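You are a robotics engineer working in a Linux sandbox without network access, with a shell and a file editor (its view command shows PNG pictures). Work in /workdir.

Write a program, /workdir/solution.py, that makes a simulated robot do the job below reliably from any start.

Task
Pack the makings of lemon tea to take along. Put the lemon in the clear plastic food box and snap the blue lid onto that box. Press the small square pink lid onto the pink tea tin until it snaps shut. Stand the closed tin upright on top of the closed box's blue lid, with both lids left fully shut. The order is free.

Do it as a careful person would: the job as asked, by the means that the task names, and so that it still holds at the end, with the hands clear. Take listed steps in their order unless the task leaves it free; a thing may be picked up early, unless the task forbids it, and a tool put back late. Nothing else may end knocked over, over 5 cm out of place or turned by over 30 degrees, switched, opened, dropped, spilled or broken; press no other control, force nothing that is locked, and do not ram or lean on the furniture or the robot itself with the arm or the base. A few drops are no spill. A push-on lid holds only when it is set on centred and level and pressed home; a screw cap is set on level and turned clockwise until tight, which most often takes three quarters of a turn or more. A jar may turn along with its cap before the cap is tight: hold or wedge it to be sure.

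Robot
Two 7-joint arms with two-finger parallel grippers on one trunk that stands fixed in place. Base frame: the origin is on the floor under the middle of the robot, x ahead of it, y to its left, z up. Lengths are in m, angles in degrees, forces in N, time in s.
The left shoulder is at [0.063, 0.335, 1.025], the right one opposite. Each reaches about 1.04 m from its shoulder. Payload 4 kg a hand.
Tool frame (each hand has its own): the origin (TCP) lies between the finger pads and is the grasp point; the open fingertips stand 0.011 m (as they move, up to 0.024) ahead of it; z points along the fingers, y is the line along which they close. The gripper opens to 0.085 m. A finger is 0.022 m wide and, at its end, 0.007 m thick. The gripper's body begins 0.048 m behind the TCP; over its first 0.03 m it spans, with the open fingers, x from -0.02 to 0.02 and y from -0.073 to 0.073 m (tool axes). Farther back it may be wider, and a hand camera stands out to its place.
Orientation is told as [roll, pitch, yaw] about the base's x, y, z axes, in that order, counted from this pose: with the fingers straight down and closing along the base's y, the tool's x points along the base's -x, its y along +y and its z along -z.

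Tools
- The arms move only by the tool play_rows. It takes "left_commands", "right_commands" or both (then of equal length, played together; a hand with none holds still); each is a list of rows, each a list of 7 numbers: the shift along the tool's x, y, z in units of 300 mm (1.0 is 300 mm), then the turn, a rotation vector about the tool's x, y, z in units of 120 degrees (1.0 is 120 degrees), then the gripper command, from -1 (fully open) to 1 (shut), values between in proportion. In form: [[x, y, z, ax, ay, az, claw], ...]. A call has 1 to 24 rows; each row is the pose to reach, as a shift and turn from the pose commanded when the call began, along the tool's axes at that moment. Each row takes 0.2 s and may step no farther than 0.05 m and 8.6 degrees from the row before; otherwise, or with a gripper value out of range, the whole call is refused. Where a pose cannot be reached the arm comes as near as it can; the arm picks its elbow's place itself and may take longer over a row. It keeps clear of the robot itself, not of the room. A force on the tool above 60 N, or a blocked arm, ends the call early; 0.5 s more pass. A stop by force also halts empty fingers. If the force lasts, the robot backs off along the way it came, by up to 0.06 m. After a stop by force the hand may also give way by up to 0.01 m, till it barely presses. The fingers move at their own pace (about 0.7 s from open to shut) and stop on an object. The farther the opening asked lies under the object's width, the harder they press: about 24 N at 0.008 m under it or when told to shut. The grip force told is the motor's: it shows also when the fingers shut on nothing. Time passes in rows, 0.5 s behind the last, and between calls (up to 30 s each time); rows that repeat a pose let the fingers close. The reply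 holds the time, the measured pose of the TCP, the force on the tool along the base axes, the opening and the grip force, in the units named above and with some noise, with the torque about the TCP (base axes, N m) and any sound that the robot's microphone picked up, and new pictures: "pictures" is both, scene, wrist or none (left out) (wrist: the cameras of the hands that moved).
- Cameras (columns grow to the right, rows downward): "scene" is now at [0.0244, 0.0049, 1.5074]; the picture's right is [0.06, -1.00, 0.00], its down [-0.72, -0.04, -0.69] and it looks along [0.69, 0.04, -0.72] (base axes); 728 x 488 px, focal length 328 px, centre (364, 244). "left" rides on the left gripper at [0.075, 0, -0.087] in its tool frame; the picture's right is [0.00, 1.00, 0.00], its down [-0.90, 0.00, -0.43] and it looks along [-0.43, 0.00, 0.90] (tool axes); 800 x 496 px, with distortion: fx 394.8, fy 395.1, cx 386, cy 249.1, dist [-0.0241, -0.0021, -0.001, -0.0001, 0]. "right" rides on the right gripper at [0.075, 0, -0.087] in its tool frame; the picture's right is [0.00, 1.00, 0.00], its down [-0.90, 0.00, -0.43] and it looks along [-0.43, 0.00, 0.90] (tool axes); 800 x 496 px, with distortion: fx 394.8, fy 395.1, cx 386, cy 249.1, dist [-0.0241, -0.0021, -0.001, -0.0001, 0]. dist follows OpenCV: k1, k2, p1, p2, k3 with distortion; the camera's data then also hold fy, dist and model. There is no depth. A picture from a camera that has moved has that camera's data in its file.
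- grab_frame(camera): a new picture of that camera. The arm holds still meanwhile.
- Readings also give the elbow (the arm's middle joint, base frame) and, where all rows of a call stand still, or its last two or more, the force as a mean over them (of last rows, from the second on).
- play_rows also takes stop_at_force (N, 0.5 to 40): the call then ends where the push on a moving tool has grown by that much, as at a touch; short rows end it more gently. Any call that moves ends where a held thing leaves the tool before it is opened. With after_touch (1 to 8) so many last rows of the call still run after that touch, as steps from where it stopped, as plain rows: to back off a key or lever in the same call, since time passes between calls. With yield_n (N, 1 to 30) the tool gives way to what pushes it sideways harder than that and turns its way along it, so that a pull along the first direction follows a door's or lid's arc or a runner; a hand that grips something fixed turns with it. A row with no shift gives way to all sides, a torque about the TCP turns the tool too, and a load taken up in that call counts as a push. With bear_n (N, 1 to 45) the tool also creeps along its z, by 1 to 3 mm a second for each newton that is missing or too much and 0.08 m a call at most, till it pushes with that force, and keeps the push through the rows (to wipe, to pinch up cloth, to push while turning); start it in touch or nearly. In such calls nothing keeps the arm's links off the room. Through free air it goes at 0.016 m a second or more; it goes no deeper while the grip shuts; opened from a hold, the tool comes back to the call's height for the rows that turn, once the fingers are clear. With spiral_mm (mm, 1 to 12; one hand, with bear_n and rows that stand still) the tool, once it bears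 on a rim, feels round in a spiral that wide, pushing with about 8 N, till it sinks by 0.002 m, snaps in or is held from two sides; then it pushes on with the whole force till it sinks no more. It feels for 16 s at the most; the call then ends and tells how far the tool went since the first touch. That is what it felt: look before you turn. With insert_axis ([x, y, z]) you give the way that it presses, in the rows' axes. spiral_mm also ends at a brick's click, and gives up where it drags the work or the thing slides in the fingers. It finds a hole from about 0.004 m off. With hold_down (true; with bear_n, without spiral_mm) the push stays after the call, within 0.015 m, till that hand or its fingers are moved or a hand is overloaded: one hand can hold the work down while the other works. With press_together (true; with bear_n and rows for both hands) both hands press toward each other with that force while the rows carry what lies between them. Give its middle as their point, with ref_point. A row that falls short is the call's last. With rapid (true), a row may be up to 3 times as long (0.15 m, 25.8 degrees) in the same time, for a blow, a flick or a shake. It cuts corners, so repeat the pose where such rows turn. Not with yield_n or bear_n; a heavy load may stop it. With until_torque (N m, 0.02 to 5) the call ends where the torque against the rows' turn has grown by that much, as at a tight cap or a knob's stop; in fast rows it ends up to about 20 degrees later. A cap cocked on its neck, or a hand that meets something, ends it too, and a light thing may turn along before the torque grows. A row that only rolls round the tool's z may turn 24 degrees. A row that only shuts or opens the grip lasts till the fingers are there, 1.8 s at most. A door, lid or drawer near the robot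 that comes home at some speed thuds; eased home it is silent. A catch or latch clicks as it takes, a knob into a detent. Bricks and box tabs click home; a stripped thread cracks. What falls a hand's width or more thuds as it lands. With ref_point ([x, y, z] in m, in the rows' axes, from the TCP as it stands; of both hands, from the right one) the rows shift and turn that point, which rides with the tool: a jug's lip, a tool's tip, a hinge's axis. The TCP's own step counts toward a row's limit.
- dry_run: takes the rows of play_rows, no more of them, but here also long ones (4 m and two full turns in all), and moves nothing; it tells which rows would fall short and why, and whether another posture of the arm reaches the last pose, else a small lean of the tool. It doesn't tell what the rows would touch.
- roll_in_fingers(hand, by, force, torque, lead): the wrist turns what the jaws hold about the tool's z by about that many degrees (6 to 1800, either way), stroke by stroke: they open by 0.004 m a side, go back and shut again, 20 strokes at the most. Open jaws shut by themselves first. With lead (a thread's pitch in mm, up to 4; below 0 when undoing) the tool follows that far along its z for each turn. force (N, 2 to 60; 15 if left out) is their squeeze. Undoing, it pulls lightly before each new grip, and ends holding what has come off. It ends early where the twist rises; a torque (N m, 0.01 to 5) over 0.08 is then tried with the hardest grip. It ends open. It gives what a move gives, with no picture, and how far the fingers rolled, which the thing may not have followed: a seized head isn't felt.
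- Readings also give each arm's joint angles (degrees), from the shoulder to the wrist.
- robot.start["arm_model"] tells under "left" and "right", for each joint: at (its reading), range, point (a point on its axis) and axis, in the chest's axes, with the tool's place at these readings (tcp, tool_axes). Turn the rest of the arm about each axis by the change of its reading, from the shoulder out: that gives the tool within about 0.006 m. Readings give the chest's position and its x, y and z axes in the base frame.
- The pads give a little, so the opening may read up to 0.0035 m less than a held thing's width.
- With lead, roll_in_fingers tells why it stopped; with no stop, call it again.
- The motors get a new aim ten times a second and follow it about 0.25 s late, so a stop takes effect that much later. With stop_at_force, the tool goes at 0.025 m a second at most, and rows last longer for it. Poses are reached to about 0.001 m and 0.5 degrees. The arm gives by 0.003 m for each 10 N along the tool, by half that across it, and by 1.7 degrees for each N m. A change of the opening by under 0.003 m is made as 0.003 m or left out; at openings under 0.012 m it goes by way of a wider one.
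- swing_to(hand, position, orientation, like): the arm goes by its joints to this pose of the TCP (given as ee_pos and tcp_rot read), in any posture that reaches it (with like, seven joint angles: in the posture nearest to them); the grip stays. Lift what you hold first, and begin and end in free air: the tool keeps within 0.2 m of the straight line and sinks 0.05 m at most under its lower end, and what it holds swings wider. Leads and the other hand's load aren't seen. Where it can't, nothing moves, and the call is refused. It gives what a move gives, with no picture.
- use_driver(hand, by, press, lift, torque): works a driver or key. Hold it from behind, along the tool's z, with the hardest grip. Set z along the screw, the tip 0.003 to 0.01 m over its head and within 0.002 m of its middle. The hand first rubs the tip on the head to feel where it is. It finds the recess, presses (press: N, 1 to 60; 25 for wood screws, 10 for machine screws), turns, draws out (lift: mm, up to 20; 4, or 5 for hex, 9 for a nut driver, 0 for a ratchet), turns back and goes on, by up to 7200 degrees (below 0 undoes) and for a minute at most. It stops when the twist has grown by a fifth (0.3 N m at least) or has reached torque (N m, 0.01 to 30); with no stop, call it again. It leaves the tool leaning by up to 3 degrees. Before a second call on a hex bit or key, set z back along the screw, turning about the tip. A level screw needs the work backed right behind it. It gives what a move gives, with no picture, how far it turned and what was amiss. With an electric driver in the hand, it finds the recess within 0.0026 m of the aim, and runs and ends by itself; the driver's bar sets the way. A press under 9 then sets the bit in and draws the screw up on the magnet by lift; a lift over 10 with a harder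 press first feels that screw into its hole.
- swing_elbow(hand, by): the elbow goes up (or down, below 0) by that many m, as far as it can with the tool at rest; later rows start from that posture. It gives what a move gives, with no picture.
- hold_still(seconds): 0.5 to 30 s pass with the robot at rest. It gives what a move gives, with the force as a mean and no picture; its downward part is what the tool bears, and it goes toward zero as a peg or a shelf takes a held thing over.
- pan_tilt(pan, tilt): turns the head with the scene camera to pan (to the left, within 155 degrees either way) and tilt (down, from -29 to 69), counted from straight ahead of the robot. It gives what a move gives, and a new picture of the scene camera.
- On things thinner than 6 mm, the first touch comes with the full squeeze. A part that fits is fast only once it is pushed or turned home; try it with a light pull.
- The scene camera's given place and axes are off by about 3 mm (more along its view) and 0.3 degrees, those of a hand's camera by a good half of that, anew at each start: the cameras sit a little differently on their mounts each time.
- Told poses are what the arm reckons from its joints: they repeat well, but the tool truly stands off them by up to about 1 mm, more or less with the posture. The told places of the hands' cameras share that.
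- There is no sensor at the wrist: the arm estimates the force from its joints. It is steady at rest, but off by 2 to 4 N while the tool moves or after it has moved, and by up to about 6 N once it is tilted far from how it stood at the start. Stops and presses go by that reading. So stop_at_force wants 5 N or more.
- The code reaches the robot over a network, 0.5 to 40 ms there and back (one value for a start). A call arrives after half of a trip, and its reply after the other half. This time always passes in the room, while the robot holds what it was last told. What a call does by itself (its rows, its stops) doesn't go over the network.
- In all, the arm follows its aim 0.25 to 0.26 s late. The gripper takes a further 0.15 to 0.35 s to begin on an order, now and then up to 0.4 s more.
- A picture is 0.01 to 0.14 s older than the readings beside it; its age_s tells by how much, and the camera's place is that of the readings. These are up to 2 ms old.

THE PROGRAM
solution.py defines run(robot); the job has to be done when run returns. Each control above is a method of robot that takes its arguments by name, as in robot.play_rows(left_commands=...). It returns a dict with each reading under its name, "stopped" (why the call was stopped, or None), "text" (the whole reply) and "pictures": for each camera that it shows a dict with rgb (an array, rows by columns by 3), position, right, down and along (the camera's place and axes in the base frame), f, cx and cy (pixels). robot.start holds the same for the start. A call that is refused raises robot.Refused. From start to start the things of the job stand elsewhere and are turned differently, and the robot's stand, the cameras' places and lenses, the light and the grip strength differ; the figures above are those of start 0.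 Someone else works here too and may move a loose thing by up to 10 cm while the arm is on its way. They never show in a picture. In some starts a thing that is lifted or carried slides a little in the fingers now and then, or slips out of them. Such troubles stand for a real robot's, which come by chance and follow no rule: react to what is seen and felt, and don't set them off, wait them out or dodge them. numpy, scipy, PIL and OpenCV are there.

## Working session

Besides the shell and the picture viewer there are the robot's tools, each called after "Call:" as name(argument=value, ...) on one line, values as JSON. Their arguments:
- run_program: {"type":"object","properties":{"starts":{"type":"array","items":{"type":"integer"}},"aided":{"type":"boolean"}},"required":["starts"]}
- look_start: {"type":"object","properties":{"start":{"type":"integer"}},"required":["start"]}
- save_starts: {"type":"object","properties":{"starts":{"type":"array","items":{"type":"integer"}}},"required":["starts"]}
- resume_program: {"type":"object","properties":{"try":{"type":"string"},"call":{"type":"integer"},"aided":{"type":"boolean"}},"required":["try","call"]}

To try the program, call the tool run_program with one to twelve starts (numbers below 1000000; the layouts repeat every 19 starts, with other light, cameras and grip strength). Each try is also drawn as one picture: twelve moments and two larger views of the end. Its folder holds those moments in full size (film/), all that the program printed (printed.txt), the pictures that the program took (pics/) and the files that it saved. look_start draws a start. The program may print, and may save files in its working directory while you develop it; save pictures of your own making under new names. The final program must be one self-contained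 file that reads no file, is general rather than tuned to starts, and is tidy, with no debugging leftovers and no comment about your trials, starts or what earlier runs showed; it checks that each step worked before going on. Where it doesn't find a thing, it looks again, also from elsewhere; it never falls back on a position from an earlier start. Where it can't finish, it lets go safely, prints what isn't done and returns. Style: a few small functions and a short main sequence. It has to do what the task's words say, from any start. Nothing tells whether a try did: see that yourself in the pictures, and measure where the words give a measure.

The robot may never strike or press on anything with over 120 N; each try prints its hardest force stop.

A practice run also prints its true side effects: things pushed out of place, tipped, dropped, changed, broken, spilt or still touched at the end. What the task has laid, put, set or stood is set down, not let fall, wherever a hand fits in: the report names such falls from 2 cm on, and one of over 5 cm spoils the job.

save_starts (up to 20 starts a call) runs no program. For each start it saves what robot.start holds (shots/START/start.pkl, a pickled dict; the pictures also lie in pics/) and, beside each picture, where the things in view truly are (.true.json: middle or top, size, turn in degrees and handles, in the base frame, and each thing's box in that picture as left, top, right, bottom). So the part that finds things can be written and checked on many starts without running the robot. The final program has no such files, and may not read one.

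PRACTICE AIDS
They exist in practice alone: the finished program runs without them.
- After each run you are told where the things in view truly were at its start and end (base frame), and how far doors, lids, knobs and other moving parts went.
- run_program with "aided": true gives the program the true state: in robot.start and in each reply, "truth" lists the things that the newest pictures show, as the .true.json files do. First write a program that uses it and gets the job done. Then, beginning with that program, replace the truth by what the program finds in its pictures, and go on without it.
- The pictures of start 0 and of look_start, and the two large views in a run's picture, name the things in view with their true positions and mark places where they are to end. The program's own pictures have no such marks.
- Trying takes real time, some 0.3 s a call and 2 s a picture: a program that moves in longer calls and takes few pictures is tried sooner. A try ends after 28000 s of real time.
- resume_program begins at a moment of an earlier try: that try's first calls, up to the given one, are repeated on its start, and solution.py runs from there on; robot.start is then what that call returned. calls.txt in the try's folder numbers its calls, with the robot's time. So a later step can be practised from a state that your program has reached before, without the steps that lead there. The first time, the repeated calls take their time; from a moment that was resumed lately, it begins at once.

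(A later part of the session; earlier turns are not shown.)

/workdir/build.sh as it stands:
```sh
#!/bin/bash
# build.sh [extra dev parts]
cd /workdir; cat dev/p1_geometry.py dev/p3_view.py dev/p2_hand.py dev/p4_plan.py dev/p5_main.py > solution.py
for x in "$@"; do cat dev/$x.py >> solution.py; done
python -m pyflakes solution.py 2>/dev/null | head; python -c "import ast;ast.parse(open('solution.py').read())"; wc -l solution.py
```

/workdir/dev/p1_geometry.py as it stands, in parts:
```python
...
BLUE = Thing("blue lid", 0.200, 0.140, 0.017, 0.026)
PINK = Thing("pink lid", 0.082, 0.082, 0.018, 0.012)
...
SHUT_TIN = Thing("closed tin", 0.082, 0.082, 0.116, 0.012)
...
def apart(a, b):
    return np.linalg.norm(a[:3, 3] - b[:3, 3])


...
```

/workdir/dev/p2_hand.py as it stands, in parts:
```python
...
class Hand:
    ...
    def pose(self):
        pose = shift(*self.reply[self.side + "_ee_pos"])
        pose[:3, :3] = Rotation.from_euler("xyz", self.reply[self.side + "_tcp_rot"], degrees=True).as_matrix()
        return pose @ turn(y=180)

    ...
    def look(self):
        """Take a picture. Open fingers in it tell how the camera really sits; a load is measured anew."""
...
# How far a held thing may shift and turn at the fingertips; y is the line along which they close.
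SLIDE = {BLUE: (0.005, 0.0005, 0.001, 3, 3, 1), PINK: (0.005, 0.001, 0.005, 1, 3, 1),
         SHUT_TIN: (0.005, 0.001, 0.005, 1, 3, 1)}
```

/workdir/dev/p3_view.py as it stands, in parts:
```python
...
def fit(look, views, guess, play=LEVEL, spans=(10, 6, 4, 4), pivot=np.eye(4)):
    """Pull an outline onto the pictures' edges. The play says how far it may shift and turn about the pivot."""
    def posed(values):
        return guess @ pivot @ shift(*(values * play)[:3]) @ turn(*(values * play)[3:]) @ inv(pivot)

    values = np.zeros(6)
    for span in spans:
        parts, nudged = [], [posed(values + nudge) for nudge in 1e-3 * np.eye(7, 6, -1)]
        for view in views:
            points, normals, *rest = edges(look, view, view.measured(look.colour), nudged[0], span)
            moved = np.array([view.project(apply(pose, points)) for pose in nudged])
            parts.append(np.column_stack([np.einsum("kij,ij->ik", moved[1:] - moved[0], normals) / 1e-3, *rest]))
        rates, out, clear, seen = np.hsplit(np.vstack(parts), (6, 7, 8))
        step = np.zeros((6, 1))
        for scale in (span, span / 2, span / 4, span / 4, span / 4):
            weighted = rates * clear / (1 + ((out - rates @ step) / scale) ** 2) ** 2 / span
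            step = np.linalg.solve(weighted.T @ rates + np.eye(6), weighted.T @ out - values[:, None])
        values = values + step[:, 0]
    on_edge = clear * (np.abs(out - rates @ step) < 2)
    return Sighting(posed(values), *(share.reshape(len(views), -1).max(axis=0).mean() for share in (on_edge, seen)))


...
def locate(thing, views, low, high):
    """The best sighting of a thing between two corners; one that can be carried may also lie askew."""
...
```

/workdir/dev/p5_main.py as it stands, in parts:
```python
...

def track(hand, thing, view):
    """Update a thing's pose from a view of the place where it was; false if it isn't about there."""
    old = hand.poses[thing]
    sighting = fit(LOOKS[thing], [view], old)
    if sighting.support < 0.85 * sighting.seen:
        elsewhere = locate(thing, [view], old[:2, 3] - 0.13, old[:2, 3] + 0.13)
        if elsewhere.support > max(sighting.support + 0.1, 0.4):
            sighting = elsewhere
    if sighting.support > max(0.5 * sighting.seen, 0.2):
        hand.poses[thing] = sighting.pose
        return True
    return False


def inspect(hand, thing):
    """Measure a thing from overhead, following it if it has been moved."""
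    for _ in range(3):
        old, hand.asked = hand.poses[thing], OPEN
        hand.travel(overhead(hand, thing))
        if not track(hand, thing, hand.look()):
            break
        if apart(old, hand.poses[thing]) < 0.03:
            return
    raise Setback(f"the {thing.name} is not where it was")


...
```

```bash
cd /workdir && sed -i 's|/ scale) \*\* 2) \*\* 2 / span|/ scale) ** 2) ** 2 / 4|' dev/p3_view.py && sed -i 's/^P=.*/P={BLUE:[(0.005,0.0005,0.001,3,3,1),(0.002,0.0003,0.0003,1,1,0.3),(0.002,0.0005,0.0002,.5,.5,0.5)],PINK:[(0.003,0.0005,0.003,.2,2,.3),(0.003,0.0005,0.003,.2,1,.3)]}/' t.py && python t.py
```

```text
007_start2 carry  z [0.9 0.4 1.8 1.6] tilt [-2.9 -0.2 -2.3 -2.4]
008_start2 carry  z [ 4.  -0.5 -0.3  4. ] tilt [-3.9 -0.1 -0.1 -3.9]
008_start2 over f z [ 3.9 -0.6 -0.3  3.9] tilt [-3.9 -0.3 -0.4 -3.9]
008_start2 seated z [ 2.5 -0.3 -0.2  0.3] tilt [-1.8  0.2  0.2 -0.2]
008_start8 carry  z [6.3 0.6 0.9 6.2] tilt [-3.9  0.7  0.7 -3.8]
008_start8 over f z [6.9 0.9 1.4 6.8] tilt [-3.8  0.9  0.8 -3.7]
008_start8 seated z [5.  0.  0.5 4.9] tilt [-2.6  0.6  0.5 -2.7]
009_start12 tilted z [ 2.7 -0.1 -0.1  2.7] tilt [ 1.1 -0.2 -0.1  1.1]
blue lid 76 rms
 [[0.41 0.49 1.55 0.31 1.17 0.79]
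 [0.38 0.36 0.49 0.26 0.42 0.98]
 [0.39 0.39 0.56 0.3  0.53 0.96]
 [0.46 0.4  1.5  0.27 1.09 0.94]] [0.09 0.88 0.7  0.46]
008_start2 seated z [3.5 0.3 0.3] tilt [-0.2 -0.3 -0.3]
008_start5 seated z [ 3.5 -0.3 -0.2] tilt [0.6 0.4 0.4]
008_start7 seated z [2.9 0.4 0.5] tilt [-0.2  0.1 -0.2]
009_start18 seated z [ 0.8 -1.7 -0.2] tilt [0.1 3.  0.1]
009_start7 carry  z [ 3.7 -0.5 -0.5] tilt [-2.8 -1.7 -2.3]
009_start7 over t z [4.5 0.6 0.5] tilt [-2.9 -2.2 -2.7]
009_start7 tilted z [4.1 0.2 0.1] tilt [-2.4 -1.7 -2.1]
009_start7 seated z [4.5 0.6 0.5] tilt [-1.8 -1.4 -1.9]
009_start8 over t z [7.9 0.5 0.2] tilt [-0.6  0.2 -0.5]
009_start8 tilted z [ 7.3  0.1 -0. ] tilt [-1.6 -0.4 -1.1]
009_start8 seated z [ 7.5 -0.1 -0.4] tilt [-0.4  0.5 -0.3]
pink lid 72 rms
 [[0.51 0.58 2.03 0.3  0.68 0.64]
 [0.65 0.5  0.53 0.3  0.8  0.93]
 [0.57 0.5  0.5  0.29 0.66 0.93]] [0.   0.76 0.76]
```

```bash
cd /workdir && python - <<'EOF'
s=open('dev/p2_hand.py').read()
i=s.index("SLIDE = {")
s=s[:i]+'''SLIDE = {BLUE: (0.003, 0.0004, 0.0007, 2, 2, 0.7), PINK: (0.003, 0.0005, 0.003, 0.2, 1.3, 0.3),
         SHUT_TIN: (0.003, 0.0005, 0.003, 0.2, 1.3, 0.3)}


'''
open('dev/p2_hand.py','w').write(s)
s=open('dev/p5_main.py').read()
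s=s.replace('''        if not track(hand, thing, hand.look()):
            break
        if apart(old, hand.poses[thing]) < 0.03:
''','''        sighting = locate(thing, [hand.look()], *around(old))
        if sighting.support < 0.4:
            break
        hand.poses[thing] = sighting.pose
        if apart(old, sighting.pose) < 0.03 and sighting.support > 0.6:
''')
s=s.replace("locate(thing, [view], old[:2, 3] - 0.13, old[:2, 3] + 0.13)","locate(thing, [view], *around(old))")
s=s.replace('''def track(''','''def around(pose):
    return pose[:2, 3] - 0.13, pose[:2, 3] + 0.13


def track(''')
open('dev/p5_main.py','w').write(s)
EOF
./build.sh spy
```

```text
923 solution.py
```

Call:
run_program(starts=[2,5,7,8,10,12,17,20,22,23,25,28], aided=true)

```text
start 2: the program ran to its end; ended at 225 s after 128 calls; force stops 0; side effects: none; picture: runs/011_start2/film.png
truly, at the start (base frame, m): lemon middle [0.838, 0.41, 0.788], turned -2.0 degrees; food box top [0.707, -0.117, 0.764], turned 143.0 degrees; food box middle [0.707, -0.117, 0.791], turned 143.0 degrees; tea tin middle [0.86, 0.114, 0.816], turned 53.0 degrees; lid middle [0.77, -0.35, 0.768], turned -90.0 degrees
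truly, at the end (base frame, m): lemon middle [0.698, -0.12, 0.792], turned -82.0 degrees; food box middle [0.71, -0.117, 0.791], turned 143.0 degrees; tea tin middle [0.71, -0.117, 0.882], turned 53.0 degrees; lid middle [0.71, -0.117, 0.821], turned -37.0 degrees
Setback: the lemon is not where it was
True True True True

start 5: the program ran to its end; ended at 210 s after 111 calls; force stops 0; side effects: none; picture: runs/011_start5/film.png
truly, at the start (base frame, m): lemon middle [0.835, 0.46, 0.788], turned 133.0 degrees; food box top [0.658, -0.077, 0.764], turned -90.0 degrees; food box middle [0.658, -0.077, 0.791], turned -90.0 degrees; tea tin middle [0.806, 0.146, 0.816], turned -147.0 degrees; lid middle [0.72, -0.3, 0.768], turned -90.0 degrees
truly, at the end (base frame, m): food box middle [0.659, -0.073, 0.791], turned -90.0 degrees; tea tin middle [0.659, -0.073, 0.882], turned -121.0 degrees; lid middle [0.659, -0.073, 0.821], turned -90.0 degrees
Setback: the blue lid slipped out of the fingers
True True True True

start 7: the program ran to its end; ended at 194 s after 112 calls; force stops 0; side effects: none; picture: runs/011_start7/film.png
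truly, at the start (base frame, m): lemon middle [0.812, 0.35, 0.788], turned -105.0 degrees; food box top [0.677, -0.073, 0.764], turned -71.0 degrees; food box middle [0.677, -0.073, 0.791], turned -71.0 degrees; tea tin middle [0.825, 0.074, 0.816], turned -7.0 degrees; lid middle [0.72, -0.3, 0.768], turned -90.0 degrees
truly, at the end (base frame, m): food box middle [0.678, -0.071, 0.791], turned -71.0 degrees; tea tin middle [0.68, -0.071, 0.882], turned -26.0 degrees; lid middle [0.678, -0.071, 0.821], turned -71.0 degrees
True True True True

start 8: the program ran to its end; ended at 217 s after 134 calls; force stops 0; side effects: none; picture: runs/011_start8/film.png
truly, at the start (base frame, m): lemon middle [0.799, 0.369, 0.788], turned -110.0 degrees; food box top [0.746, -0.05, 0.764], turned 86.0 degrees; food box middle [0.746, -0.05, 0.791], turned 86.0 degrees; tea tin middle [0.748, 0.17, 0.816], turned 87.0 degrees; lid middle [0.72, -0.3, 0.768], turned -90.0 degrees
truly, at the end (base frame, m): food box middle [0.75, -0.037, 0.791], turned 84.0 degrees; tea tin middle [0.751, -0.038, 0.882], turned 68.0 degrees; lid middle [0.75, -0.037, 0.821], turned -96.0 degrees
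Setback: the closed tin is out of reach
Setback: the closed tin is out of reach
Setback: the closed tin is out of reach
Setback: the closed tin is out of reach
Setback: the closed tin is out of reach
True True True True

start 10: the program ran to its end; ended at 249 s after 140 calls; force stops 0; side effects: none; picture: runs/011_start10/film.png
truly, at the start (base frame, m): lemon middle [0.79, 0.406, 0.788], turned -164.0 degrees; food box top [0.821, -0.04, 0.764], turned -86.0 degrees; food box middle [0.821, -0.04, 0.791], turned -86.0 degrees; tea tin middle [0.784, 0.131, 0.816], turned 13.0 degrees; lid middle [0.77, -0.3, 0.768], turned -90.0 degrees
truly, at the end (base frame, m): food box middle [0.823, -0.035, 0.791], turned -87.0 degrees; tea tin middle [0.824, -0.034, 0.882], turned -27.0 degrees; lid middle [0.823, -0.035, 0.821], turned -87.0 degrees
Setback: the blue lid slipped out of the fingers
Setback: the blue lid slipped out of the fingers
True True True True

start 12: the program ran to its end; ended at 214 s after 123 calls; force stops 0; side effects: none; picture: runs/011_start12/film.png
truly, at the start (base frame, m): lemon middle [0.808, 0.132, 0.788], turned -157.0 degrees; food box top [0.728, -0.115, 0.764], turned -69.0 degrees; food box middle [0.728, -0.115, 0.791], turned -69.0 degrees; tea tin middle [0.616, 0.067, 0.816], turned -48.0 degrees; lid middle [0.72, -0.35, 0.768], turned -90.0 degrees; lid middle [0.7, 0.25, 0.769], turned -90.0 degrees
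truly, at the end (base frame, m): food box middle [0.727, -0.113, 0.791], turned -68.0 degrees; tea tin middle [0.728, -0.114, 0.882], turned -69.0 degrees; lid middle [0.727, -0.113, 0.821], turned -68.0 degrees
Setback: the blue lid slipped out of the fingers
True True True True

start 17: the program ran to its end; ended at 197 s after 108 calls; force stops 0; side effects: none; picture: runs/011_start17/film.png
truly, at the start (base frame, m): lemon middle [0.791, 0.45, 0.788], turned 134.0 degrees; food box top [0.657, -0.023, 0.764], turned -178.0 degrees; food box middle [0.657, -0.023, 0.791], turned -178.0 degrees; tea tin middle [0.653, 0.111, 0.816], turned 85.0 degrees; lid middle [0.72, -0.3, 0.768], turned -90.0 degrees
truly, at the end (base frame, m): food box middle [0.658, -0.023, 0.791], turned -178.0 degrees; tea tin middle [0.659, -0.026, 0.882], turned 61.0 degrees; lid middle [0.658, -0.023, 0.821], turned 2.0 degrees
True True True True

start 20: the program ran to its end; ended at 231 s after 128 calls; force stops 0; side effects: none; picture: runs/011_start20/film.png
truly, at the start (base frame, m): lemon middle [0.825, 0.49, 0.788], turned -120.0 degrees; food box top [0.659, 0.016, 0.764], turned 30.0 degrees; food box middle [0.659, 0.016, 0.791], turned 30.0 degrees; tea tin middle [0.731, 0.216, 0.816], turned 148.0 degrees; lid middle [0.72, -0.25, 0.768], turned -90.0 degrees
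truly, at the end (base frame, m): food box middle [0.661, 0.017, 0.791], turned 30.0 degrees; tea tin middle [0.661, 0.018, 0.882], turned 150.0 degrees; lid middle [0.661, 0.017, 0.821], turned -150.0 degrees
Setback: the pink lid slipped out of the fingers
True True True True

start 22: the program ran to its end; ended at 226 s after 127 calls; force stops 0; side effects: none; picture: runs/011_start22/film.png
truly, at the start (base frame, m): lemon middle [0.828, 0.506, 0.788], turned 97.0 degrees; food box top [0.703, -0.026, 0.764], turned -118.0 degrees; food box middle [0.703, -0.026, 0.791], turned -118.0 degrees; tea tin middle [0.72, 0.189, 0.816], turned -100.0 degrees; lid middle [0.72, -0.3, 0.768], turned -90.0 degrees
truly, at the end (base frame, m): lemon middle [0.698, -0.026, 0.792], turned -6.0 degrees; food box top [0.703, -0.026, 0.764], turned -118.0 degrees; food box middle [0.703, -0.026, 0.791], turned -118.0 degrees; tea tin middle [0.721, 0.186, 0.816], turned -100.0 degrees; lid middle [0.72, -0.3, 0.768], turned -90.0 degrees
Setback: the lemon is not where it was
Setback: the lemon is not where it was
Setback: the lemon is not where it was
Setback: the lemon is not where it was
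Setback: the lemon is not where it was
Setback: the lemon is not where it was
Setback: the lemon is not where it was
True False False False

start 23: the program ran to its end; ended at 194 s after 111 calls; force stops 0; side effects: none; picture: runs/011_start23/film.png
truly, at the start (base frame, m): lemon middle [0.86, 0.276, 0.788], turned -147.0 degrees; food box top [0.729, -0.084, 0.764], turned 17.0 degrees; food box middle [0.729, -0.084, 0.791], turned 17.0 degrees; tea tin middle [0.677, 0.104, 0.816], turned -100.0 degrees; lid middle [0.77, -0.3, 0.768], turned -90.0 degrees
truly, at the end (base frame, m): food box middle [0.731, -0.082, 0.791], turned 17.0 degrees; tea tin middle [0.73, -0.082, 0.882], turned -117.0 degrees; lid middle [0.731, -0.082, 0.821], turned -162.0 degrees
True True True True

start 25: the program ran to its end; ended at 197 s after 111 calls; force stops 0; side effects: none; picture: runs/011_start25/film.png
truly, at the start (base frame, m): lemon middle [0.633, 0.398, 0.788], turned 162.0 degrees; food box top [0.708, -0.012, 0.764], turned 74.0 degrees; food box middle [0.708, -0.012, 0.791], turned 74.0 degrees; tea tin middle [0.712, 0.192, 0.816], turned -132.0 degrees; lid middle [0.67, -0.3, 0.768], turned -90.0 degrees; lid middle [0.65, 0.3, 0.769], turned -90.0 degrees
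truly, at the end (base frame, m): food box middle [0.711, -0.011, 0.791], turned 74.0 degrees; tea tin middle [0.712, -0.011, 0.882], turned -122.0 degrees; lid middle [0.711, -0.011, 0.821], turned -107.0 degrees
True True True True

start 28: the program ran to its end; ended at 247 s after 139 calls; force stops 0; side effects: none; picture: runs/011_start28/film.png
truly, at the start (base frame, m): lemon middle [0.81, 0.144, 0.788], turned 170.0 degrees; food box top [0.726, -0.062, 0.764], turned 162.0 degrees; food box middle [0.726, -0.062, 0.791], turned 162.0 degrees; tea tin middle [0.669, 0.145, 0.816], turned -72.0 degrees; lid middle [0.72, -0.35, 0.768], turned -90.0 degrees; lid middle [0.7, 0.25, 0.769], turned -90.0 degrees
truly, at the end (base frame, m): food box middle [0.727, -0.06, 0.791], turned 162.0 degrees; tea tin middle [0.726, -0.059, 0.882], turned -123.0 degrees; lid middle [0.727, -0.06, 0.821], turned -18.0 degrees
Setback: the pink lid slipped out of the fingers
Setback: the lemon is not where it was
True True True True
```

```bash
cd /workdir && cat build.sh && wc -l dev/p*.py && cat dev/p1_geometry.py dev/p3_view.py
```

```text
#!/bin/bash
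# build.sh [extra dev parts]
cd /workdir; cat dev/p1_geometry.py dev/p3_view.py dev/p2_hand.py dev/p4_plan.py dev/p5_main.py > solution.py
for x in "$@"; do cat dev/$x.py >> solution.py; done
python -m pyflakes solution.py 2>/dev/null | head; python -c "import ast;ast.parse(open('solution.py').read())"; wc -l solution.py
  130 dev/p1_geometry.py
  173 dev/p2_hand.py
  194 dev/p3_view.py
  116 dev/p4_plan.py
  247 dev/p5_main.py
  860 total
"""Pack a lemon in a food box, shut the box and a tea tin, and stand the tin on the box."""
from collections import namedtuple
from functools import lru_cache, partial
from itertools import product

import cv2
import numpy as np
from scipy import ndimage
from scipy.spatial.transform import Rotation

# Poses are 4 x 4 matrices in m. A thing's frame lies at the middle of its foot, x along its length, z up.
Thing = namedtuple("Thing", "name length width height corner")
LEMON = Thing("lemon", 0.080, 0.058, 0.057, 0.028)
BOX = Thing("food box", 0.192, 0.132, 0.063, 0.022)
TIN = Thing("tea tin", 0.074, 0.074, 0.113, 0.012)
BLUE = Thing("blue lid", 0.200, 0.140, 0.017, 0.026)
PINK = Thing("pink lid", 0.082, 0.082, 0.018, 0.012)
SHUT_BOX = Thing("closed box", 0.200, 0.140, 0.070, 0.026)
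SHUT_TIN = Thing("closed tin", 0.082, 0.082, 0.116, 0.012)
RIDGE = 0.012                           # width of the blue lid's raised edge
PANEL = {BLUE: 0.013, PINK: 0.018}      # height of a lid's middle over its foot
TABLE = 0.760

OPEN = 0.085
WRIST = 0.3095                          # from the wrist's centre to the TCP
REACH = 0.718                           # from the shoulder to the wrist, elbow slightly bent
SHOULDER = {"left": np.array([0.063, 0.335, 1.025]), "right": np.array([0.063, -0.335, 1.025])}


class Setback(Exception):
    """A step did not work out and has to be tried anew."""


# ---------------------------------------------------------------- geometry

def shift(x=0.0, y=0.0, z=0.0):
    pose = np.eye(4)
    pose[:3, 3] = x, y, z
    return pose


def turn(x=0.0, y=0.0, z=0.0):
    """The pose turned by a rotation vector in degrees."""
    pose = np.eye(4)
    pose[:3, :3] = cv2.Rodrigues(np.radians([x, y, z]))[0]
    return pose


def inv(pose):
    return np.linalg.inv(pose)


def apply(pose, points):
    return np.asarray(points) @ pose[:3, :3].T + pose[:3, 3]


def rotvec(pose):
    return Rotation.from_matrix(pose[:3, :3]).as_rotvec(degrees=True)


def yaw_of(pose):
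    return np.degrees(np.arctan2(pose[1, 0], pose[0, 0]))


def tilt_of(pose):
    return np.degrees(np.arccos(min(abs(pose[2, 2]), 1.0)))


def apart(a, b):
    return np.linalg.norm(a[:3, 3] - b[:3, 3])


def mismatch(a, b):
    """The distance of two poses, a degree counted as a millimetre."""
    return apart(a, b) + 0.001 * np.linalg.norm(rotvec(inv(a) @ b))


def blend(a, b, share):
    step = inv(a) @ b
    return a @ shift(*step[:3, 3] * share) @ turn(*rotvec(step) * share)


def at_height(pose, z):
    return shift(z=z - pose[2, 3]) @ pose


def spun(pose, angle):
    """The pose turned on the spot about the upright."""
    return shift(*pose[:3, 3]) @ turn(z=angle) @ shift(*-pose[:3, 3]) @ pose


def pointing(heading, pitch=0.0):
    """Fingers down and camera toward the heading, then the fingers swung that way by pitch."""
    return turn(z=heading) @ turn(y=-pitch) @ turn(x=180)


def ring(length, width, corner, z, count):
    """Evenly spaced points round a rounded rectangle, and their outward normals."""
    angles = np.concatenate([np.linspace(k, k + 1, 12) for k in range(4)] + [[4]]) * np.pi / 2
    signs = np.repeat([(1, 1), (-1, 1), (-1, -1), (1, -1), (1, 1)], [12, 12, 12, 12, 1], axis=0)
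    line = signs * (length / 2 - corner, width / 2 - corner) + corner * np.c_[np.cos(angles), np.sin(angles)]
    way = np.r_[0, np.cumsum(np.linalg.norm(np.diff(line, axis=0), axis=1))]
    marks = (np.arange(count) + 0.5) / count * way[-1]
    x, y, angle = (np.interp(marks, way, values) for values in (*line.T, angles))
    return np.c_[x, y, np.full(count, z)], np.c_[np.cos(angle), np.sin(angle), np.zeros(count)]


def hull(thing):
    """Points round a thing's surface."""
    if thing is LEMON:
        return LOOKS[LEMON].rings[:, ::4].reshape(-1, 3)
    return np.vstack([ring(thing.length, thing.width, thing.corner, z, 40)[0] for z in (0, thing.height)])


def distance_to(thing, pose, points):
    """From points to a thing; the open food box counts as hollow."""
    local = apply(inv(pose), points)
    over = np.abs(local[..., :2]) - (thing.length / 2 - thing.corner, thing.width / 2 - thing.corner)
    beside = np.linalg.norm(np.maximum(over, 0), axis=-1) + np.minimum(over.max(axis=-1), 0) - thing.corner
    if thing is BOX:
        beside = np.abs(beside + 0.005) - 0.005
    above = np.abs(local[..., 2] - thing.height / 2) - thing.height / 2
    return np.hypot(np.maximum(beside, 0), np.maximum(above, 0)) + np.minimum(np.maximum(beside, above), 0)


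def fingertip(opening):
    """How far the fingertips stand ahead of the TCP."""
    return np.sqrt(0.0575 ** 2 - (opening / 2 - 0.0055) ** 2) - 0.033


# ---------------------------------------------------------------- seeing

class View:
    """A picture with its camera, and the part of it that the hand hides."""

    def __init__(self, picture):
        self.rgb = picture["rgb"].astype(np.float32)
        self.blind = np.zeros(self.rgb.shape[:2], bool)
        self.pose = shift(*picture["position"])
        self.pose[:3, :3] = Rotation.from_matrix(np.c_[picture["right"], picture["down"], picture["along"]]).as_matrix()
        self.focal = np.array([picture["f"], picture.get("fy", picture["f"])])
        self.centre = np.array([picture["cx"], picture["cy"]])
        self.dist = picture.get("dist", np.zeros(5))
        self.measured = lru_cache(lambda colour: colour(self.rgb))

    def pixels(self, points):
        """Where points given in the camera's frame appear."""
        depth = np.maximum(points[..., 2], 1e-3)
        x, y = np.clip(points[..., 0] / depth, -2, 2), np.clip(points[..., 1] / depth, -2, 2)
        k1, k2, p1, p2, k3 = self.dist
        r = x * x + y * y
        gain = 1 + r * (k1 + r * (k2 + r * k3)) + 2 * (p1 * y + p2 * x)
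        return np.stack([x * gain + p2 * r, y * gain + p1 * r], -1) * self.focal + self.centre

    def project(self, points):
        return self.pixels(apply(inv(self.pose), points))


def in_sight(blind, pixels):
    column, row = np.moveaxis(np.round(pixels).astype(int), -1, 0)
    inside = (column > 4) & (column < blind.shape[1] - 5) & (row > 4) & (row < blind.shape[0] - 5)
    return inside & ~blind[row * inside, column * inside]


def sample(image, pixels):
    return cv2.remap(image, pixels.astype(np.float32), None, cv2.INTER_LINEAR, borderMode=cv2.BORDER_REPLICATE)


def tint(*weights):
    """A measure of colour that light and shade leave nearly unchanged."""
    return lambda rgb: rgb @ np.float32(weights) / (rgb.sum(axis=-1) + 30)


def haze(rgb):
    """The faint blue of clear plastic; strongly coloured things are left out."""
    blue = tint(-25, 0, 25)(rgb)
    return np.where((blue > -8) & (blue < 3.5), blue, np.nan)


def darkness(rgb):
    return -np.log(rgb.sum(axis=-1) + 60)


# What a thing looks like: rings of points whose outermost make its outline, the way the rings run at
# each point, and a measure of colour that is about one higher on the thing than beside it.
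Look = namedtuple("Look", "rings tangents colour")


def rounded(length, width, corner, profile, colour):
    """The look of a rounded rectangle whose side follows a profile of (inset, height) pairs."""
    points, normals = ring(length, width, corner, 0, 160)
    rings = np.array([points - inset * normals + (0, 0, z) for inset, z in profile])
    return Look(rings, np.cross((0, 0, 1), normals), colour)


def oval(length, width, colour):
    angle = np.linspace(0, 2 * np.pi, 80, endpoint=False)
    equator = np.c_[length * np.cos(angle), width * np.sin(angle), 0 * angle] / 2
    rings = np.array([equator * np.cos(a) + (0, 0, width / 2 * (1 + np.sin(a))) for a in np.linspace(-1.2, 1.2, 13)])
    return Look(rings, np.roll(equator, -1, axis=0) - np.roll(equator, 1, axis=0), colour)


def finger_edges():
    """The look of the open finger pads' straight edges, in the tool's frame."""
    lines = [((10.5, 44.0, 8.3), (10.5, 47.5, 8.3)), ((11.5, 48.6, 5.5), (11.5, 48.6, 1.0)),
             ((-4.5, 42.5, 11.0), (5.5, 42.5, 11.0)), ((-10.5, 42.5, -20.0), (-10.5, 42.5, 3.0))]
    lines += [((x1, -y1, z1), (x0, -y0, z0)) for (x0, y0, z0), (x1, y1, z1) in lines]
    ends = np.array(lines) / 1000
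    points = np.concatenate([np.linspace(a, b, 10) for a, b in ends])
    return Look(points[None], np.repeat(ends[:, 0] - ends[:, 1], 10, axis=0), darkness)


FINGERS = finger_edges()
LOOKS = {
    LEMON: oval(0.077, 0.057, tint(1.5, 1.5, -3)),
    BOX: rounded(0.1902, 0.1304, 0.0253, [(0, 0.0622)], haze),
    TIN: rounded(0.0707, 0.0707, 0.0144, [(0, 0.113)], darkness),
    BLUE: rounded(0.1988, 0.139, 0.0297, [(0, 0.003), (0, 0.0143), (0.002, 0.017)], tint(-2.5, 0, 2.5)),
    PINK: rounded(0.0766, 0.0766, 0.015, [(-0.0007, 0), (0, 0.015), (0.002, 0.018)], tint(4, -6, 2)),
}
LOOKS[SHUT_BOX] = LOOKS[BLUE]._replace(rings=LOOKS[BLUE].rings + (0, 0, SHUT_BOX.height - BLUE.height))
LOOKS[SHUT_TIN] = LOOKS[PINK]._replace(rings=LOOKS[PINK].rings + (0, 0, SHUT_TIN.height - PINK.height))


def slope_map(colour, views, grid):
    """The way in which a measure of colour grows over a level grid, each place seen from the nearest camera."""
    slopes, nearest = np.zeros((*grid.shape[:2], 2), np.float32), np.full(grid.shape[:2], np.inf)
    for view in views:
        pixels = view.project(grid)
        values = cv2.GaussianBlur(sample(cv2.GaussianBlur(view.measured(colour), (3, 3), 0), pixels), (0, 0), 1.0)
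        distance = np.where(in_sight(view.blind, pixels), np.linalg.norm(grid - view.pose[:3, 3], axis=2), np.inf)
        slopes[distance < nearest] = np.nan_to_num(np.dstack(np.gradient(values)))[distance < nearest]
        nearest = np.minimum(nearest, distance)
    return slopes / np.sqrt((slopes ** 2).sum(axis=2, keepdims=True) + 0.01)


def search(thing, views, foot, low, high):
    """The three likeliest level poses of a thing with its foot at that height and its middle between two corners."""
    look, cell = LOOKS[thing], 0.002 if thing in (BOX, TIN) else 0.003
    edge = look.rings[len(look.rings) // 2]
    normals = np.cross(look.tangents, (0, 0, 1)) / np.linalg.norm(look.tangents, axis=1)[:, None]
    margin = int(np.linalg.norm(edge[:, :2], axis=1).max() / cell) + 2
    xs, ys = (np.arange(a - margin * cell, b + (margin + 1) * cell, cell) for a, b in zip(low, high))
    slopes = slope_map(look.colour, views, np.dstack(np.meshgrid(xs, ys, foot + edge[0, 2], indexing="ij")))
    yaws, scores = range(0, 90 if thing.length == thing.width else 180, 3 if thing.length > 0.1 else 6), []
    for yaw in yaws:
        stencil = np.zeros((2 * margin + 1, 2 * margin + 1, 2), np.float32)
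        cells = np.round(apply(turn(z=yaw), edge)[:, :2] / cell).astype(int) + margin
        np.add.at(stencil, tuple(cells.T), -apply(turn(z=yaw), normals)[:, :2] / len(edge))
        scores.append(cv2.matchTemplate(slopes, stencil, cv2.TM_CCORR))
    score = np.max(scores, axis=0)
    peaks = sorted(zip(*np.nonzero(score == ndimage.maximum_filter(score, 21))), key=lambda at: -score[at])
    return [shift(xs[i + margin], ys[j + margin], foot) @ turn(z=yaws[np.argmax([s[i, j] for s in scores])])
            for i, j in peaks[:3]]


def edges(look, view, colour, pose, span):
    """The outline at this pose: its points, their normals in the picture, how many pixels farther out
    the picture has an edge, how clear that edge is, and whether the point is in sight."""
    pixels = view.project(apply(pose, look.rings))
    along = view.project(apply(pose, look.rings[-1] + 1e-3 * look.tangents)) - pixels[-1]
    normals = along[:, ::-1] * (-1, 1) / (np.linalg.norm(along, axis=1)[:, None] + 1e-12)
    outermost = (pixels * normals).sum(axis=2).argmax(axis=0), np.arange(len(normals))
    points, pixels = look.rings[outermost], pixels[outermost]
    steps = np.arange(-span - 1, span + 1.1, 0.5)
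    lines = pixels[:, None] + steps[:, None] * normals[:, None]
    values = np.mean([sample(colour, lines + k * normals[:, None, ::-1] * (1, -1)) for k in range(-2, 3)], axis=0)
    falls = -7 * np.nan_to_num(ndimage.gaussian_filter1d(values, 2.0, axis=1, order=1, mode="nearest"))
    peak = falls[:, 1:-1].argmax(axis=1) + 1
    a, b, c = (falls[np.arange(len(peak)), peak + k] for k in (-1, 0, 1))
    out = steps[peak] + 0.5 * np.clip((c - a) / np.maximum(4 * b - 2 * a - 2 * c, 1e-6), -1, 1)
    seen = in_sight(view.blind, pixels)
    clear = np.clip((b - 0.1) / 0.25, 0, 1) * seen * in_sight(view.blind, pixels + out[:, None] * normals)
    return points, normals, out, clear, seen


# A fitted pose, the share of its outline that lies on edges in the pictures, and the share that is in sight.
Sighting = namedtuple("Sighting", "pose support seen")
LEVEL = (0.03, 0.03, 0, 0, 0, 20)
FREE = (0.03, 0.03, 0.02, 15, 15, 20)


def fit(look, views, guess, play=LEVEL, spans=(10, 6, 4, 4), pivot=np.eye(4)):
    """Pull an outline onto the pictures' edges. The play says how far it may shift and turn about the pivot."""
    def posed(values):
        return guess @ pivot @ shift(*(values * play)[:3]) @ turn(*(values * play)[3:]) @ inv(pivot)

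    values = np.zeros(6)
    for span in spans:
        parts, nudged = [], [posed(values + nudge) for nudge in 1e-3 * np.eye(7, 6, -1)]
        for view in views:
            points, normals, *rest = edges(look, view, view.measured(look.colour), nudged[0], span)
            moved = np.array([view.project(apply(pose, points)) for pose in nudged])
            parts.append(np.column_stack([np.einsum("kij,ij->ik", moved[1:] - moved[0], normals) / 1e-3, *rest]))
        rates, out, clear, seen = np.hsplit(np.vstack(parts), (6, 7, 8))
        step = np.zeros((6, 1))
        for scale in (span, span / 2, span / 4, span / 4, span / 4):
            weighted = rates * clear / (1 + ((out - rates @ step) / scale) ** 2) ** 2 / 4
            step = np.linalg.solve(weighted.T @ rates + np.eye(6), weighted.T @ out - values[:, None])
        values = values + step[:, 0]
    on_edge = clear * (np.abs(out - rates @ step) < 2)
    return Sighting(posed(values), *(share.reshape(len(views), -1).max(axis=0).mean() for share in (on_edge, seen)))


def best(sightings):
    return max(sightings, key=lambda sighting: sighting.support)


# The heights over the table at which a thing may lie level: on the table, on its seat, on a rim.
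PERCHES = {BLUE: (0, 0.054, 0.063), PINK: (0, 0.099, 0.113), SHUT_TIN: (0, 0.066)}


def locate(thing, views, low, high):
    """The best sighting of a thing between two corners; one that can be carried may also lie askew."""
    found = []
    for height in PERCHES.get(thing, (0,)):
        found.append(best(fit(LOOKS[thing], views, pose) for pose in search(thing, views, TABLE + height, low, high)))
        if found[-1].support > 0.85 or thing not in PERCHES:
            return found[-1]
    askew = best(fit(LOOKS[thing], views, level.pose @ turn(x, y), FREE, (40, 25, 16, 10, 6, 4, 4))
                 for level in found[:2] for x, y in ((0, 0), (20, 0), (-20, 0), (0, 20), (0, -20)))
    return askew if askew.support > best(found).support + 0.15 else best(found)
```

```bash
cd /workdir && cat dev/p2_hand.py dev/p4_plan.py
```

```text
# ---------------------------------------------------------------- the hands

def gripper_balls(opening):
    """Balls (x, y, z, radius in the tool's frame) that fill out fingers, body, wrist and camera."""
    half, tip = opening / 2, fingertip(opening)
    balls = [(0, 0, z, 0.046) for z in (-0.11, -0.14, -0.18, -0.22, -0.26)]
    balls += [(0.08, 0, -0.097, 0.032), (0, 0, -0.07, 0.024)]
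    for side in (-1, 1):
        balls += [(x, side * (half + 0.004), tip - 0.005, 0.006) for x in (-0.007, 0.007)]
        balls += [(0, side * (half + 0.002), tip - 0.022, 0.013), (0, side * (half + 0.007), tip - 0.04, 0.016),
                  (0, side * (half + 0.012), tip - 0.062, 0.02), (0, side * 0.045, -0.08, 0.026),
                  (0.06, side * 0.03, -0.17, 0.03)]
    return np.array(balls)


def gaps(tools, balls, obstacles):
    """How near the balls come to each obstacle at any of these tool poses."""
    centres = np.array([apply(tool, balls[:, :3]) for tool in tools])
    return [(distance_to(thing, pose, centres) - balls[:, 3]).min() for thing, pose in obstacles.items()]


class Hand:
    """One arm with its gripper and camera. It shares with the other the known poses of the things."""

    def __init__(self, robot, side, poses):
        self.robot, self.side, self.poses, self.reply = robot, side, poses, robot.start
        self.shoulder = SHOULDER[side]
        self.aim, self.asked = self.pose, OPEN
        self.lens = View(robot.start["pictures"][side])
        self.mount = inv(self.pose) @ self.lens.pose
        self.fingers = Sighting(np.eye(4), 0.7, 1)
        self.load = self.load_pose = self.load_width = None
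        self.heard_snap = False

    @property
    def pose(self):
        pose = shift(*self.reply[self.side + "_ee_pos"])
        pose[:3, :3] = Rotation.from_euler("xyz", self.reply[self.side + "_tcp_rot"], degrees=True).as_matrix()
        return pose @ turn(y=180)

    @property
    def opening(self):
        return self.reply[self.side + "_opening"]

    @property
    def force(self):
        return np.array(self.reply[self.side + "_contact_force"])

    def bearing(self, pose):
        x, y = pose[:2, 3] - self.shoulder[:2]
        return np.degrees(np.arctan2(y, x))

    def strain(self, pose):
        """How awkward a tool pose is for this arm; infinite where it cannot be taken."""
        arm = apply(pose, (0, 0, -WRIST)) - self.shoulder
        span, twist = np.linalg.norm(arm), abs(yaw_of(pose) - self.bearing(pose))
        if span > REACH or twist > 135 or arm @ pose[:3, 2] < -0.55 * span:
            return np.inf
        return (twist / 120) ** 2 + (tilt_of(pose) / 35) ** 2 + (max(span - 0.67, 0) / 0.05) ** 2

    def drawn_in(self, pose):
        """The pose, pulled level toward the shoulder as far as the arm's length demands."""
        arm = apply(pose, (0, 0, -WRIST)) - self.shoulder
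        share = np.sqrt(REACH ** 2 - arm[2] ** 2 - 1e-6) / np.linalg.norm(arm[:2])
        return shift(*arm[:2] * min(share - 1, 0)) @ pose

    def obstacles(self, *but):
        return {thing: pose for thing, pose in self.poses.items() if thing not in (self.load, *but)}

    def is_clear(self, tools):
        """Whether gripper and load keep off all things at these tool poses."""
        balls = gripper_balls(max(self.opening, self.asked))
        if self.load:
            balls = np.vstack([balls, np.pad(apply(self.load_pose, hull(self.load)), ((0, 0), (0, 1)))])
        return min(gaps(tools, balls, self.obstacles()), default=1) > (0.016 if self.load else 0.03)

    def path(self, goals, step):
        poses = [self.aim]
        for goal in goals:
            start = poses[-1]
            angle = np.linalg.norm(rotvec(inv(start) @ goal))
            count = int(max(apart(start, goal) / step, angle / min(8.0, 600 * step))) + 1
            poses += [blend(start, goal, (k + 1) / count) for k in range(count)]
        return poses[1:]

    def listen(self, reply):
        self.heard_snap |= any("heard" in line and "snap" in line for line in reply["text"].splitlines())
        return reply

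    def play(self, poses, **options):
        steps = [inv(self.aim) @ pose for pose in poses]
        rows = [np.r_[s[:3, 3] / 0.3, rotvec(s) / 120, 1 - 2 * self.asked / OPEN].tolist() for s in steps]
        self.reply = self.listen(self.robot.play_rows(**{self.side + "_commands": rows}, **options))
        if self.reply["stopped"]:
            self.aim = min(self.path(poses, 0.0005), key=partial(mismatch, self.pose))
        else:
            self.aim = poses[-1]

    def move(self, *goals, step=0.045, feel=None):
        """Go through the poses. With feel (N), stop at a touch and return whether there was one."""
        poses = self.path(goals, step)
        for first in range(0, len(poses), 24):
            self.play(poses[first:first + 24], **({"stop_at_force": feel} if feel else {}))
            error = mismatch(self.aim, self.pose)
            self.aim = blend(self.aim, self.pose, 1.0 if error > 0.004 else 0.15)
            if self.load and self.opening < self.load_width - 0.003:
                lost, self.load = self.load, None
                raise Setback(f"the {lost.name} slipped out of the fingers")
            if self.reply["stopped"] and feel:
                return True
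            if self.reply["stopped"] or error > 0.015:
                raise Setback(f"the {self.side} arm did not get where it was sent")
        return False

    def grip(self, opening):
        self.asked = opening
        self.play([self.aim])

    def crossing(self, goal, height):
        """Poses from above the hand to above the goal, turning the way round that the wrist allows."""
        start, end = (at_height(pose, max(pose[2, 3], height)) for pose in (self.aim, goal))
        swing = yaw_of(end) - yaw_of(start)
        count = int(max(apart(start, end) / 0.04, np.hypot(swing, tilt_of(start) - tilt_of(end)) / 7.5)) + 2
        return [self.drawn_in(spun(blend(start, spun(end, -swing), share), swing * share))
                for share in np.linspace(0, 1, count)]

    def travel(self, goal):
        """Go up, across and down to a pose, no higher than it takes to clear all things."""
        for height in max(self.aim[2, 3], goal[2, 3]) + np.arange(0, 0.25, 0.01):
            way = self.crossing(goal, height)
            if self.is_clear(way):
                break
        self.move(*way, goal)

    def blind_spots(self, with_load=True):
        """Where in its picture the hand's camera sees only the fingers or what they hold."""
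        half, tip = self.opening / 2, fingertip(self.opening)
        pad = list(product((-0.012, 0.012), product((0, 0.009), (0, 0.04))))
        link = list(product((-0.015, 0.015), ((0.007, 0.015), (0.014, 0.015), (0.052, 0.064), (0.052, 0.07), (0, 0.06))))
        parts = [[(x, side * (half + y), tip - z) for x, (y, z) in part] for side in (-1, 1) for part in (pad, link)]
        if self.load and with_load:
            parts.append(apply(self.load_pose, hull(self.load)))
        mask = np.zeros(self.lens.blind.shape, np.uint8)
        for part in parts:
            pixels = self.lens.pixels(apply(self.fingers.pose @ inv(self.mount), part))
            cv2.fillConvexPoly(mask, cv2.convexHull(pixels.astype(np.int32)), 1)
        return cv2.dilate(mask, np.ones((9, 9), np.uint8)) > 0

    def look(self):
        """Take a picture. Open fingers in it tell how the camera really sits; a load is measured anew."""
        picture = self.listen(self.robot.grab_frame(camera=self.side))["pictures"][self.side]
        view = View(picture)
        tool = view.pose @ inv(self.mount)
        if self.asked == OPEN and self.fingers.support < 0.98:
            fingers = fit(FINGERS, [view], tool, (0.003, 0.003, 0.003, 0.05, 0.05, 0.2), (20, 12, 6, 3, 3), self.mount)
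            self.fingers = best([self.fingers, fingers._replace(pose=inv(view.pose) @ fingers.pose @ self.mount)])
        view.pose = view.pose @ inv(self.fingers.pose)
        if self.load in SLIDE:
            view.blind = self.blind_spots(with_load=False)
            pinch = inv(self.load_pose) @ shift(z=fingertip(self.opening) - 0.003)
            held = fit(LOOKS[self.load], [view], tool @ self.load_pose, SLIDE[self.load], (30, 16, 8, 5, 3, 3),
                       shift(*pinch[:3, 3]) @ turn(z=yaw_of(pinch)))
            if held.support > 0.5 * held.seen:
                self.load_pose = inv(tool) @ held.pose
        view.blind = self.blind_spots()
        return view


# How far a held thing may shift and turn at the fingertips; y is the line along which they close.
SLIDE = {BLUE: (0.003, 0.0004, 0.0007, 2, 2, 0.7), PINK: (0.003, 0.0005, 0.003, 0.2, 1.3, 0.3),
         SHUT_TIN: (0.003, 0.0005, 0.003, 0.2, 1.3, 0.3)}


# ---------------------------------------------------------------- the steps and the poses for them

PITCHES = (-10, 0, 8, 15, 20, 25, 30, 35, 40, 45, 52)


def tips_at(point, attitude, opening):
    """The tool pose whose fingers' lowest edge lies at the point."""
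    edge = -0.011 * np.clip(attitude[2, 0] / 0.08, -1, 1)
    return shift(*point) @ attitude @ shift(x=-edge, z=-fingertip(opening))


def ridge_grips():
    """Pinches of the blue lid's raised edge, as (cost, tool pose in the thing's frame)."""
    for heading, side, pitch in product((0, 90, 180, 270), (-1, 1), PITCHES):
        across = (BLUE.length if heading % 180 else BLUE.width) / 2 - RIDGE / 2
        grip = tips_at((0, side * across, PANEL[BLUE] - 0.001), pointing(0, pitch), RIDGE)
        yield (1.5 if heading % 180 else 0) + (pitch / 30) ** 2, turn(z=heading) @ grip


def square_grips(height):
    """Grips across the pink lid with the fingertips at that height."""
    for heading, pitch in product((0, 90, 180, 270), PITCHES):
        behind = -0.010 * np.sign(pitch) * max(1 - abs(pitch) / 40, 0)
        yield 0, turn(z=heading) @ tips_at((behind, 0, height), pointing(0, pitch), PINK.width)


def lemon_grips():
    for heading, pitch, roll in product((0, 180), PITCHES, (-24, -12, 0, 12, 24)):
        yield (roll / 20) ** 2, shift(z=LEMON.height / 2) @ turn(x=roll) @ pointing(heading, pitch) @ shift(z=-0.006)


# A thing goes to its seat: that high over the base's foot, at any multiple of the angle, within the slack
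# (along, across). Its openings are those for taking, holding and leaving it. A lid and its base become one thing.
Step = namedtuple("Step", "thing base height angle slack grips wide tight loose result")
SHUT_THE_TIN = Step(PINK, TIN, 0.099, 90, (0.01, 0.01), list(square_grips(0.0015)), OPEN, 0, OPEN, SHUT_TIN)
PACK_THE_LEMON = Step(LEMON, BOX, 0.004, 15, (0.07, 0.04), list(lemon_grips()), OPEN, 0.052, 0.07, None)
SHUT_THE_BOX = Step(BLUE, BOX, 0.054, 180, (0.01, 0.01), list(ridge_grips()), 0.035, 0, 0.03, SHUT_BOX)
STACK_THE_TIN = Step(SHUT_TIN, SHUT_BOX, 0.066, 15, (0.03, 0.015), list(square_grips(0.09)), OPEN, 0, OPEN, None)


def seats(step, poses):
    return [poses[step.base] @ shift(z=step.height) @ turn(z=angle) for angle in range(0, 360, step.angle)]


def is_seated(step, pose, poses):
    x, y, z = (inv(poses[step.base]) @ pose)[:3, 3]
    level = step.thing is LEMON or (abs(z - step.height) < 0.003 and tilt_of(pose) < 5)
    return level and abs(x) < step.slack[0] and abs(y) < step.slack[1]


def cheapest(options, failure):
    """The choice with the least finite cost among (cost, choice) pairs."""
    cost, choice = min(options, key=lambda option: option[0], default=(np.inf, None))
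    if not np.isfinite(cost):
        raise Setback(failure)
    return choice


def effort(hand, pose, grip, opening, obstacles):
    """The cost of a grip on a thing at that pose, coming from above; it grows steeply near the obstacles."""
    cost = hand.strain(pose @ grip) + hand.strain(at_height(pose, max(TABLE + 0.135, pose[2, 3] + 0.03)) @ grip)
    if np.isfinite(cost):
        cost += sum((max(0.02 - gap, 0) / 0.008) ** 3 for gap in gaps([pose @ grip], gripper_balls(opening), obstacles))
    return cost


def seat_options(hand, step, grip):
    obstacles = hand.obstacles(step.thing, step.result and step.base)
    return [(effort(hand, seat, grip, step.loose, obstacles), seat) for seat in seats(step, hand.poses)]


def choose_seat(hand, step):
    return cheapest(seat_options(hand, step, inv(hand.load_pose)), f"the {step.base.name} is out of reach")


def choose_grip(hands, step):
    """The hand and grip that serve best both for taking the thing and for setting it down."""
    options = []
    for hand, (cost, grip) in product(hands, step.grips):
        cost += effort(hand, hand.poses[step.thing], grip, step.wide, hand.obstacles(step.thing))
        if np.isfinite(cost):
            options.append((cost + min(option[0] for option in seat_options(hand, step, grip)), (hand, grip)))
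    return cheapest(options, f"the {step.thing.name} is out of reach")


def share_in_view(hand, thing, tools):
    """How much of a thing's top edge the hand's camera would see from each tool pose."""
    rim = apply(hand.poses[thing], ring(thing.length + 0.01, thing.width + 0.01, thing.corner, thing.height, 24)[0])
    points = np.array([apply(inv(tool @ hand.mount), rim) for tool in tools])
    return in_sight(hand.blind_spots(), hand.lens.pixels(points)).mean(axis=1)


def overhead(hand, thing):
    """A tool pose from which the empty hand's camera looks down on a thing."""
    top, tools, costs = apply(hand.poses[thing], (0, 0, thing.height)), [], []
    for pitch, height in product((12, 18, 24, 30, 36, 42), (0.19, 0.23, 0.27)):
        tool = pointing(hand.bearing(hand.poses[thing]), pitch)
        tool = shift(*top + (0, 0, height) - apply(tool, hand.mount[:3, 3])) @ tool
        tool = at_height(tool, max(tool[2, 3], TABLE + 0.17))
        tools.append(hand.drawn_in(tool))
        costs.append(20 * apart(tool, tools[-1]) + 3 * height + 0.3 * hand.strain(tools[-1])
                     + (0 if hand.is_clear(tools[-1:]) else np.inf))
    return cheapest(zip(costs - 6 * share_in_view(hand, thing, tools), tools), f"there is no view of the {thing.name}")


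def lookout(hand, base, goal):
    """A tool pose on the way to the goal from which the camera sees the base past the load."""
    offsets = np.arange(-0.15, 0.16, 0.03)
    tools = [shift(x, y, z) @ goal for x, y, z in product(offsets, offsets, (0, 0.03, 0.06))]
    tools = [tool for tool in tools if np.isfinite(hand.strain(tool)) and hand.is_clear([tool])] + [goal]
    nearest = min(hand.poses[base][0, 3], hand.poses[hand.load][0, 3])
    costs = [5 * (apart(hand.aim, tool) + apart(tool, goal)) + 15 * tool[2, 3]
             + 30 * max(nearest - (tool @ hand.load_pose)[0, 3], 0) for tool in tools]
    return tools[np.argmin(costs - 6 * np.minimum(share_in_view(hand, base, tools), 0.75))]
```

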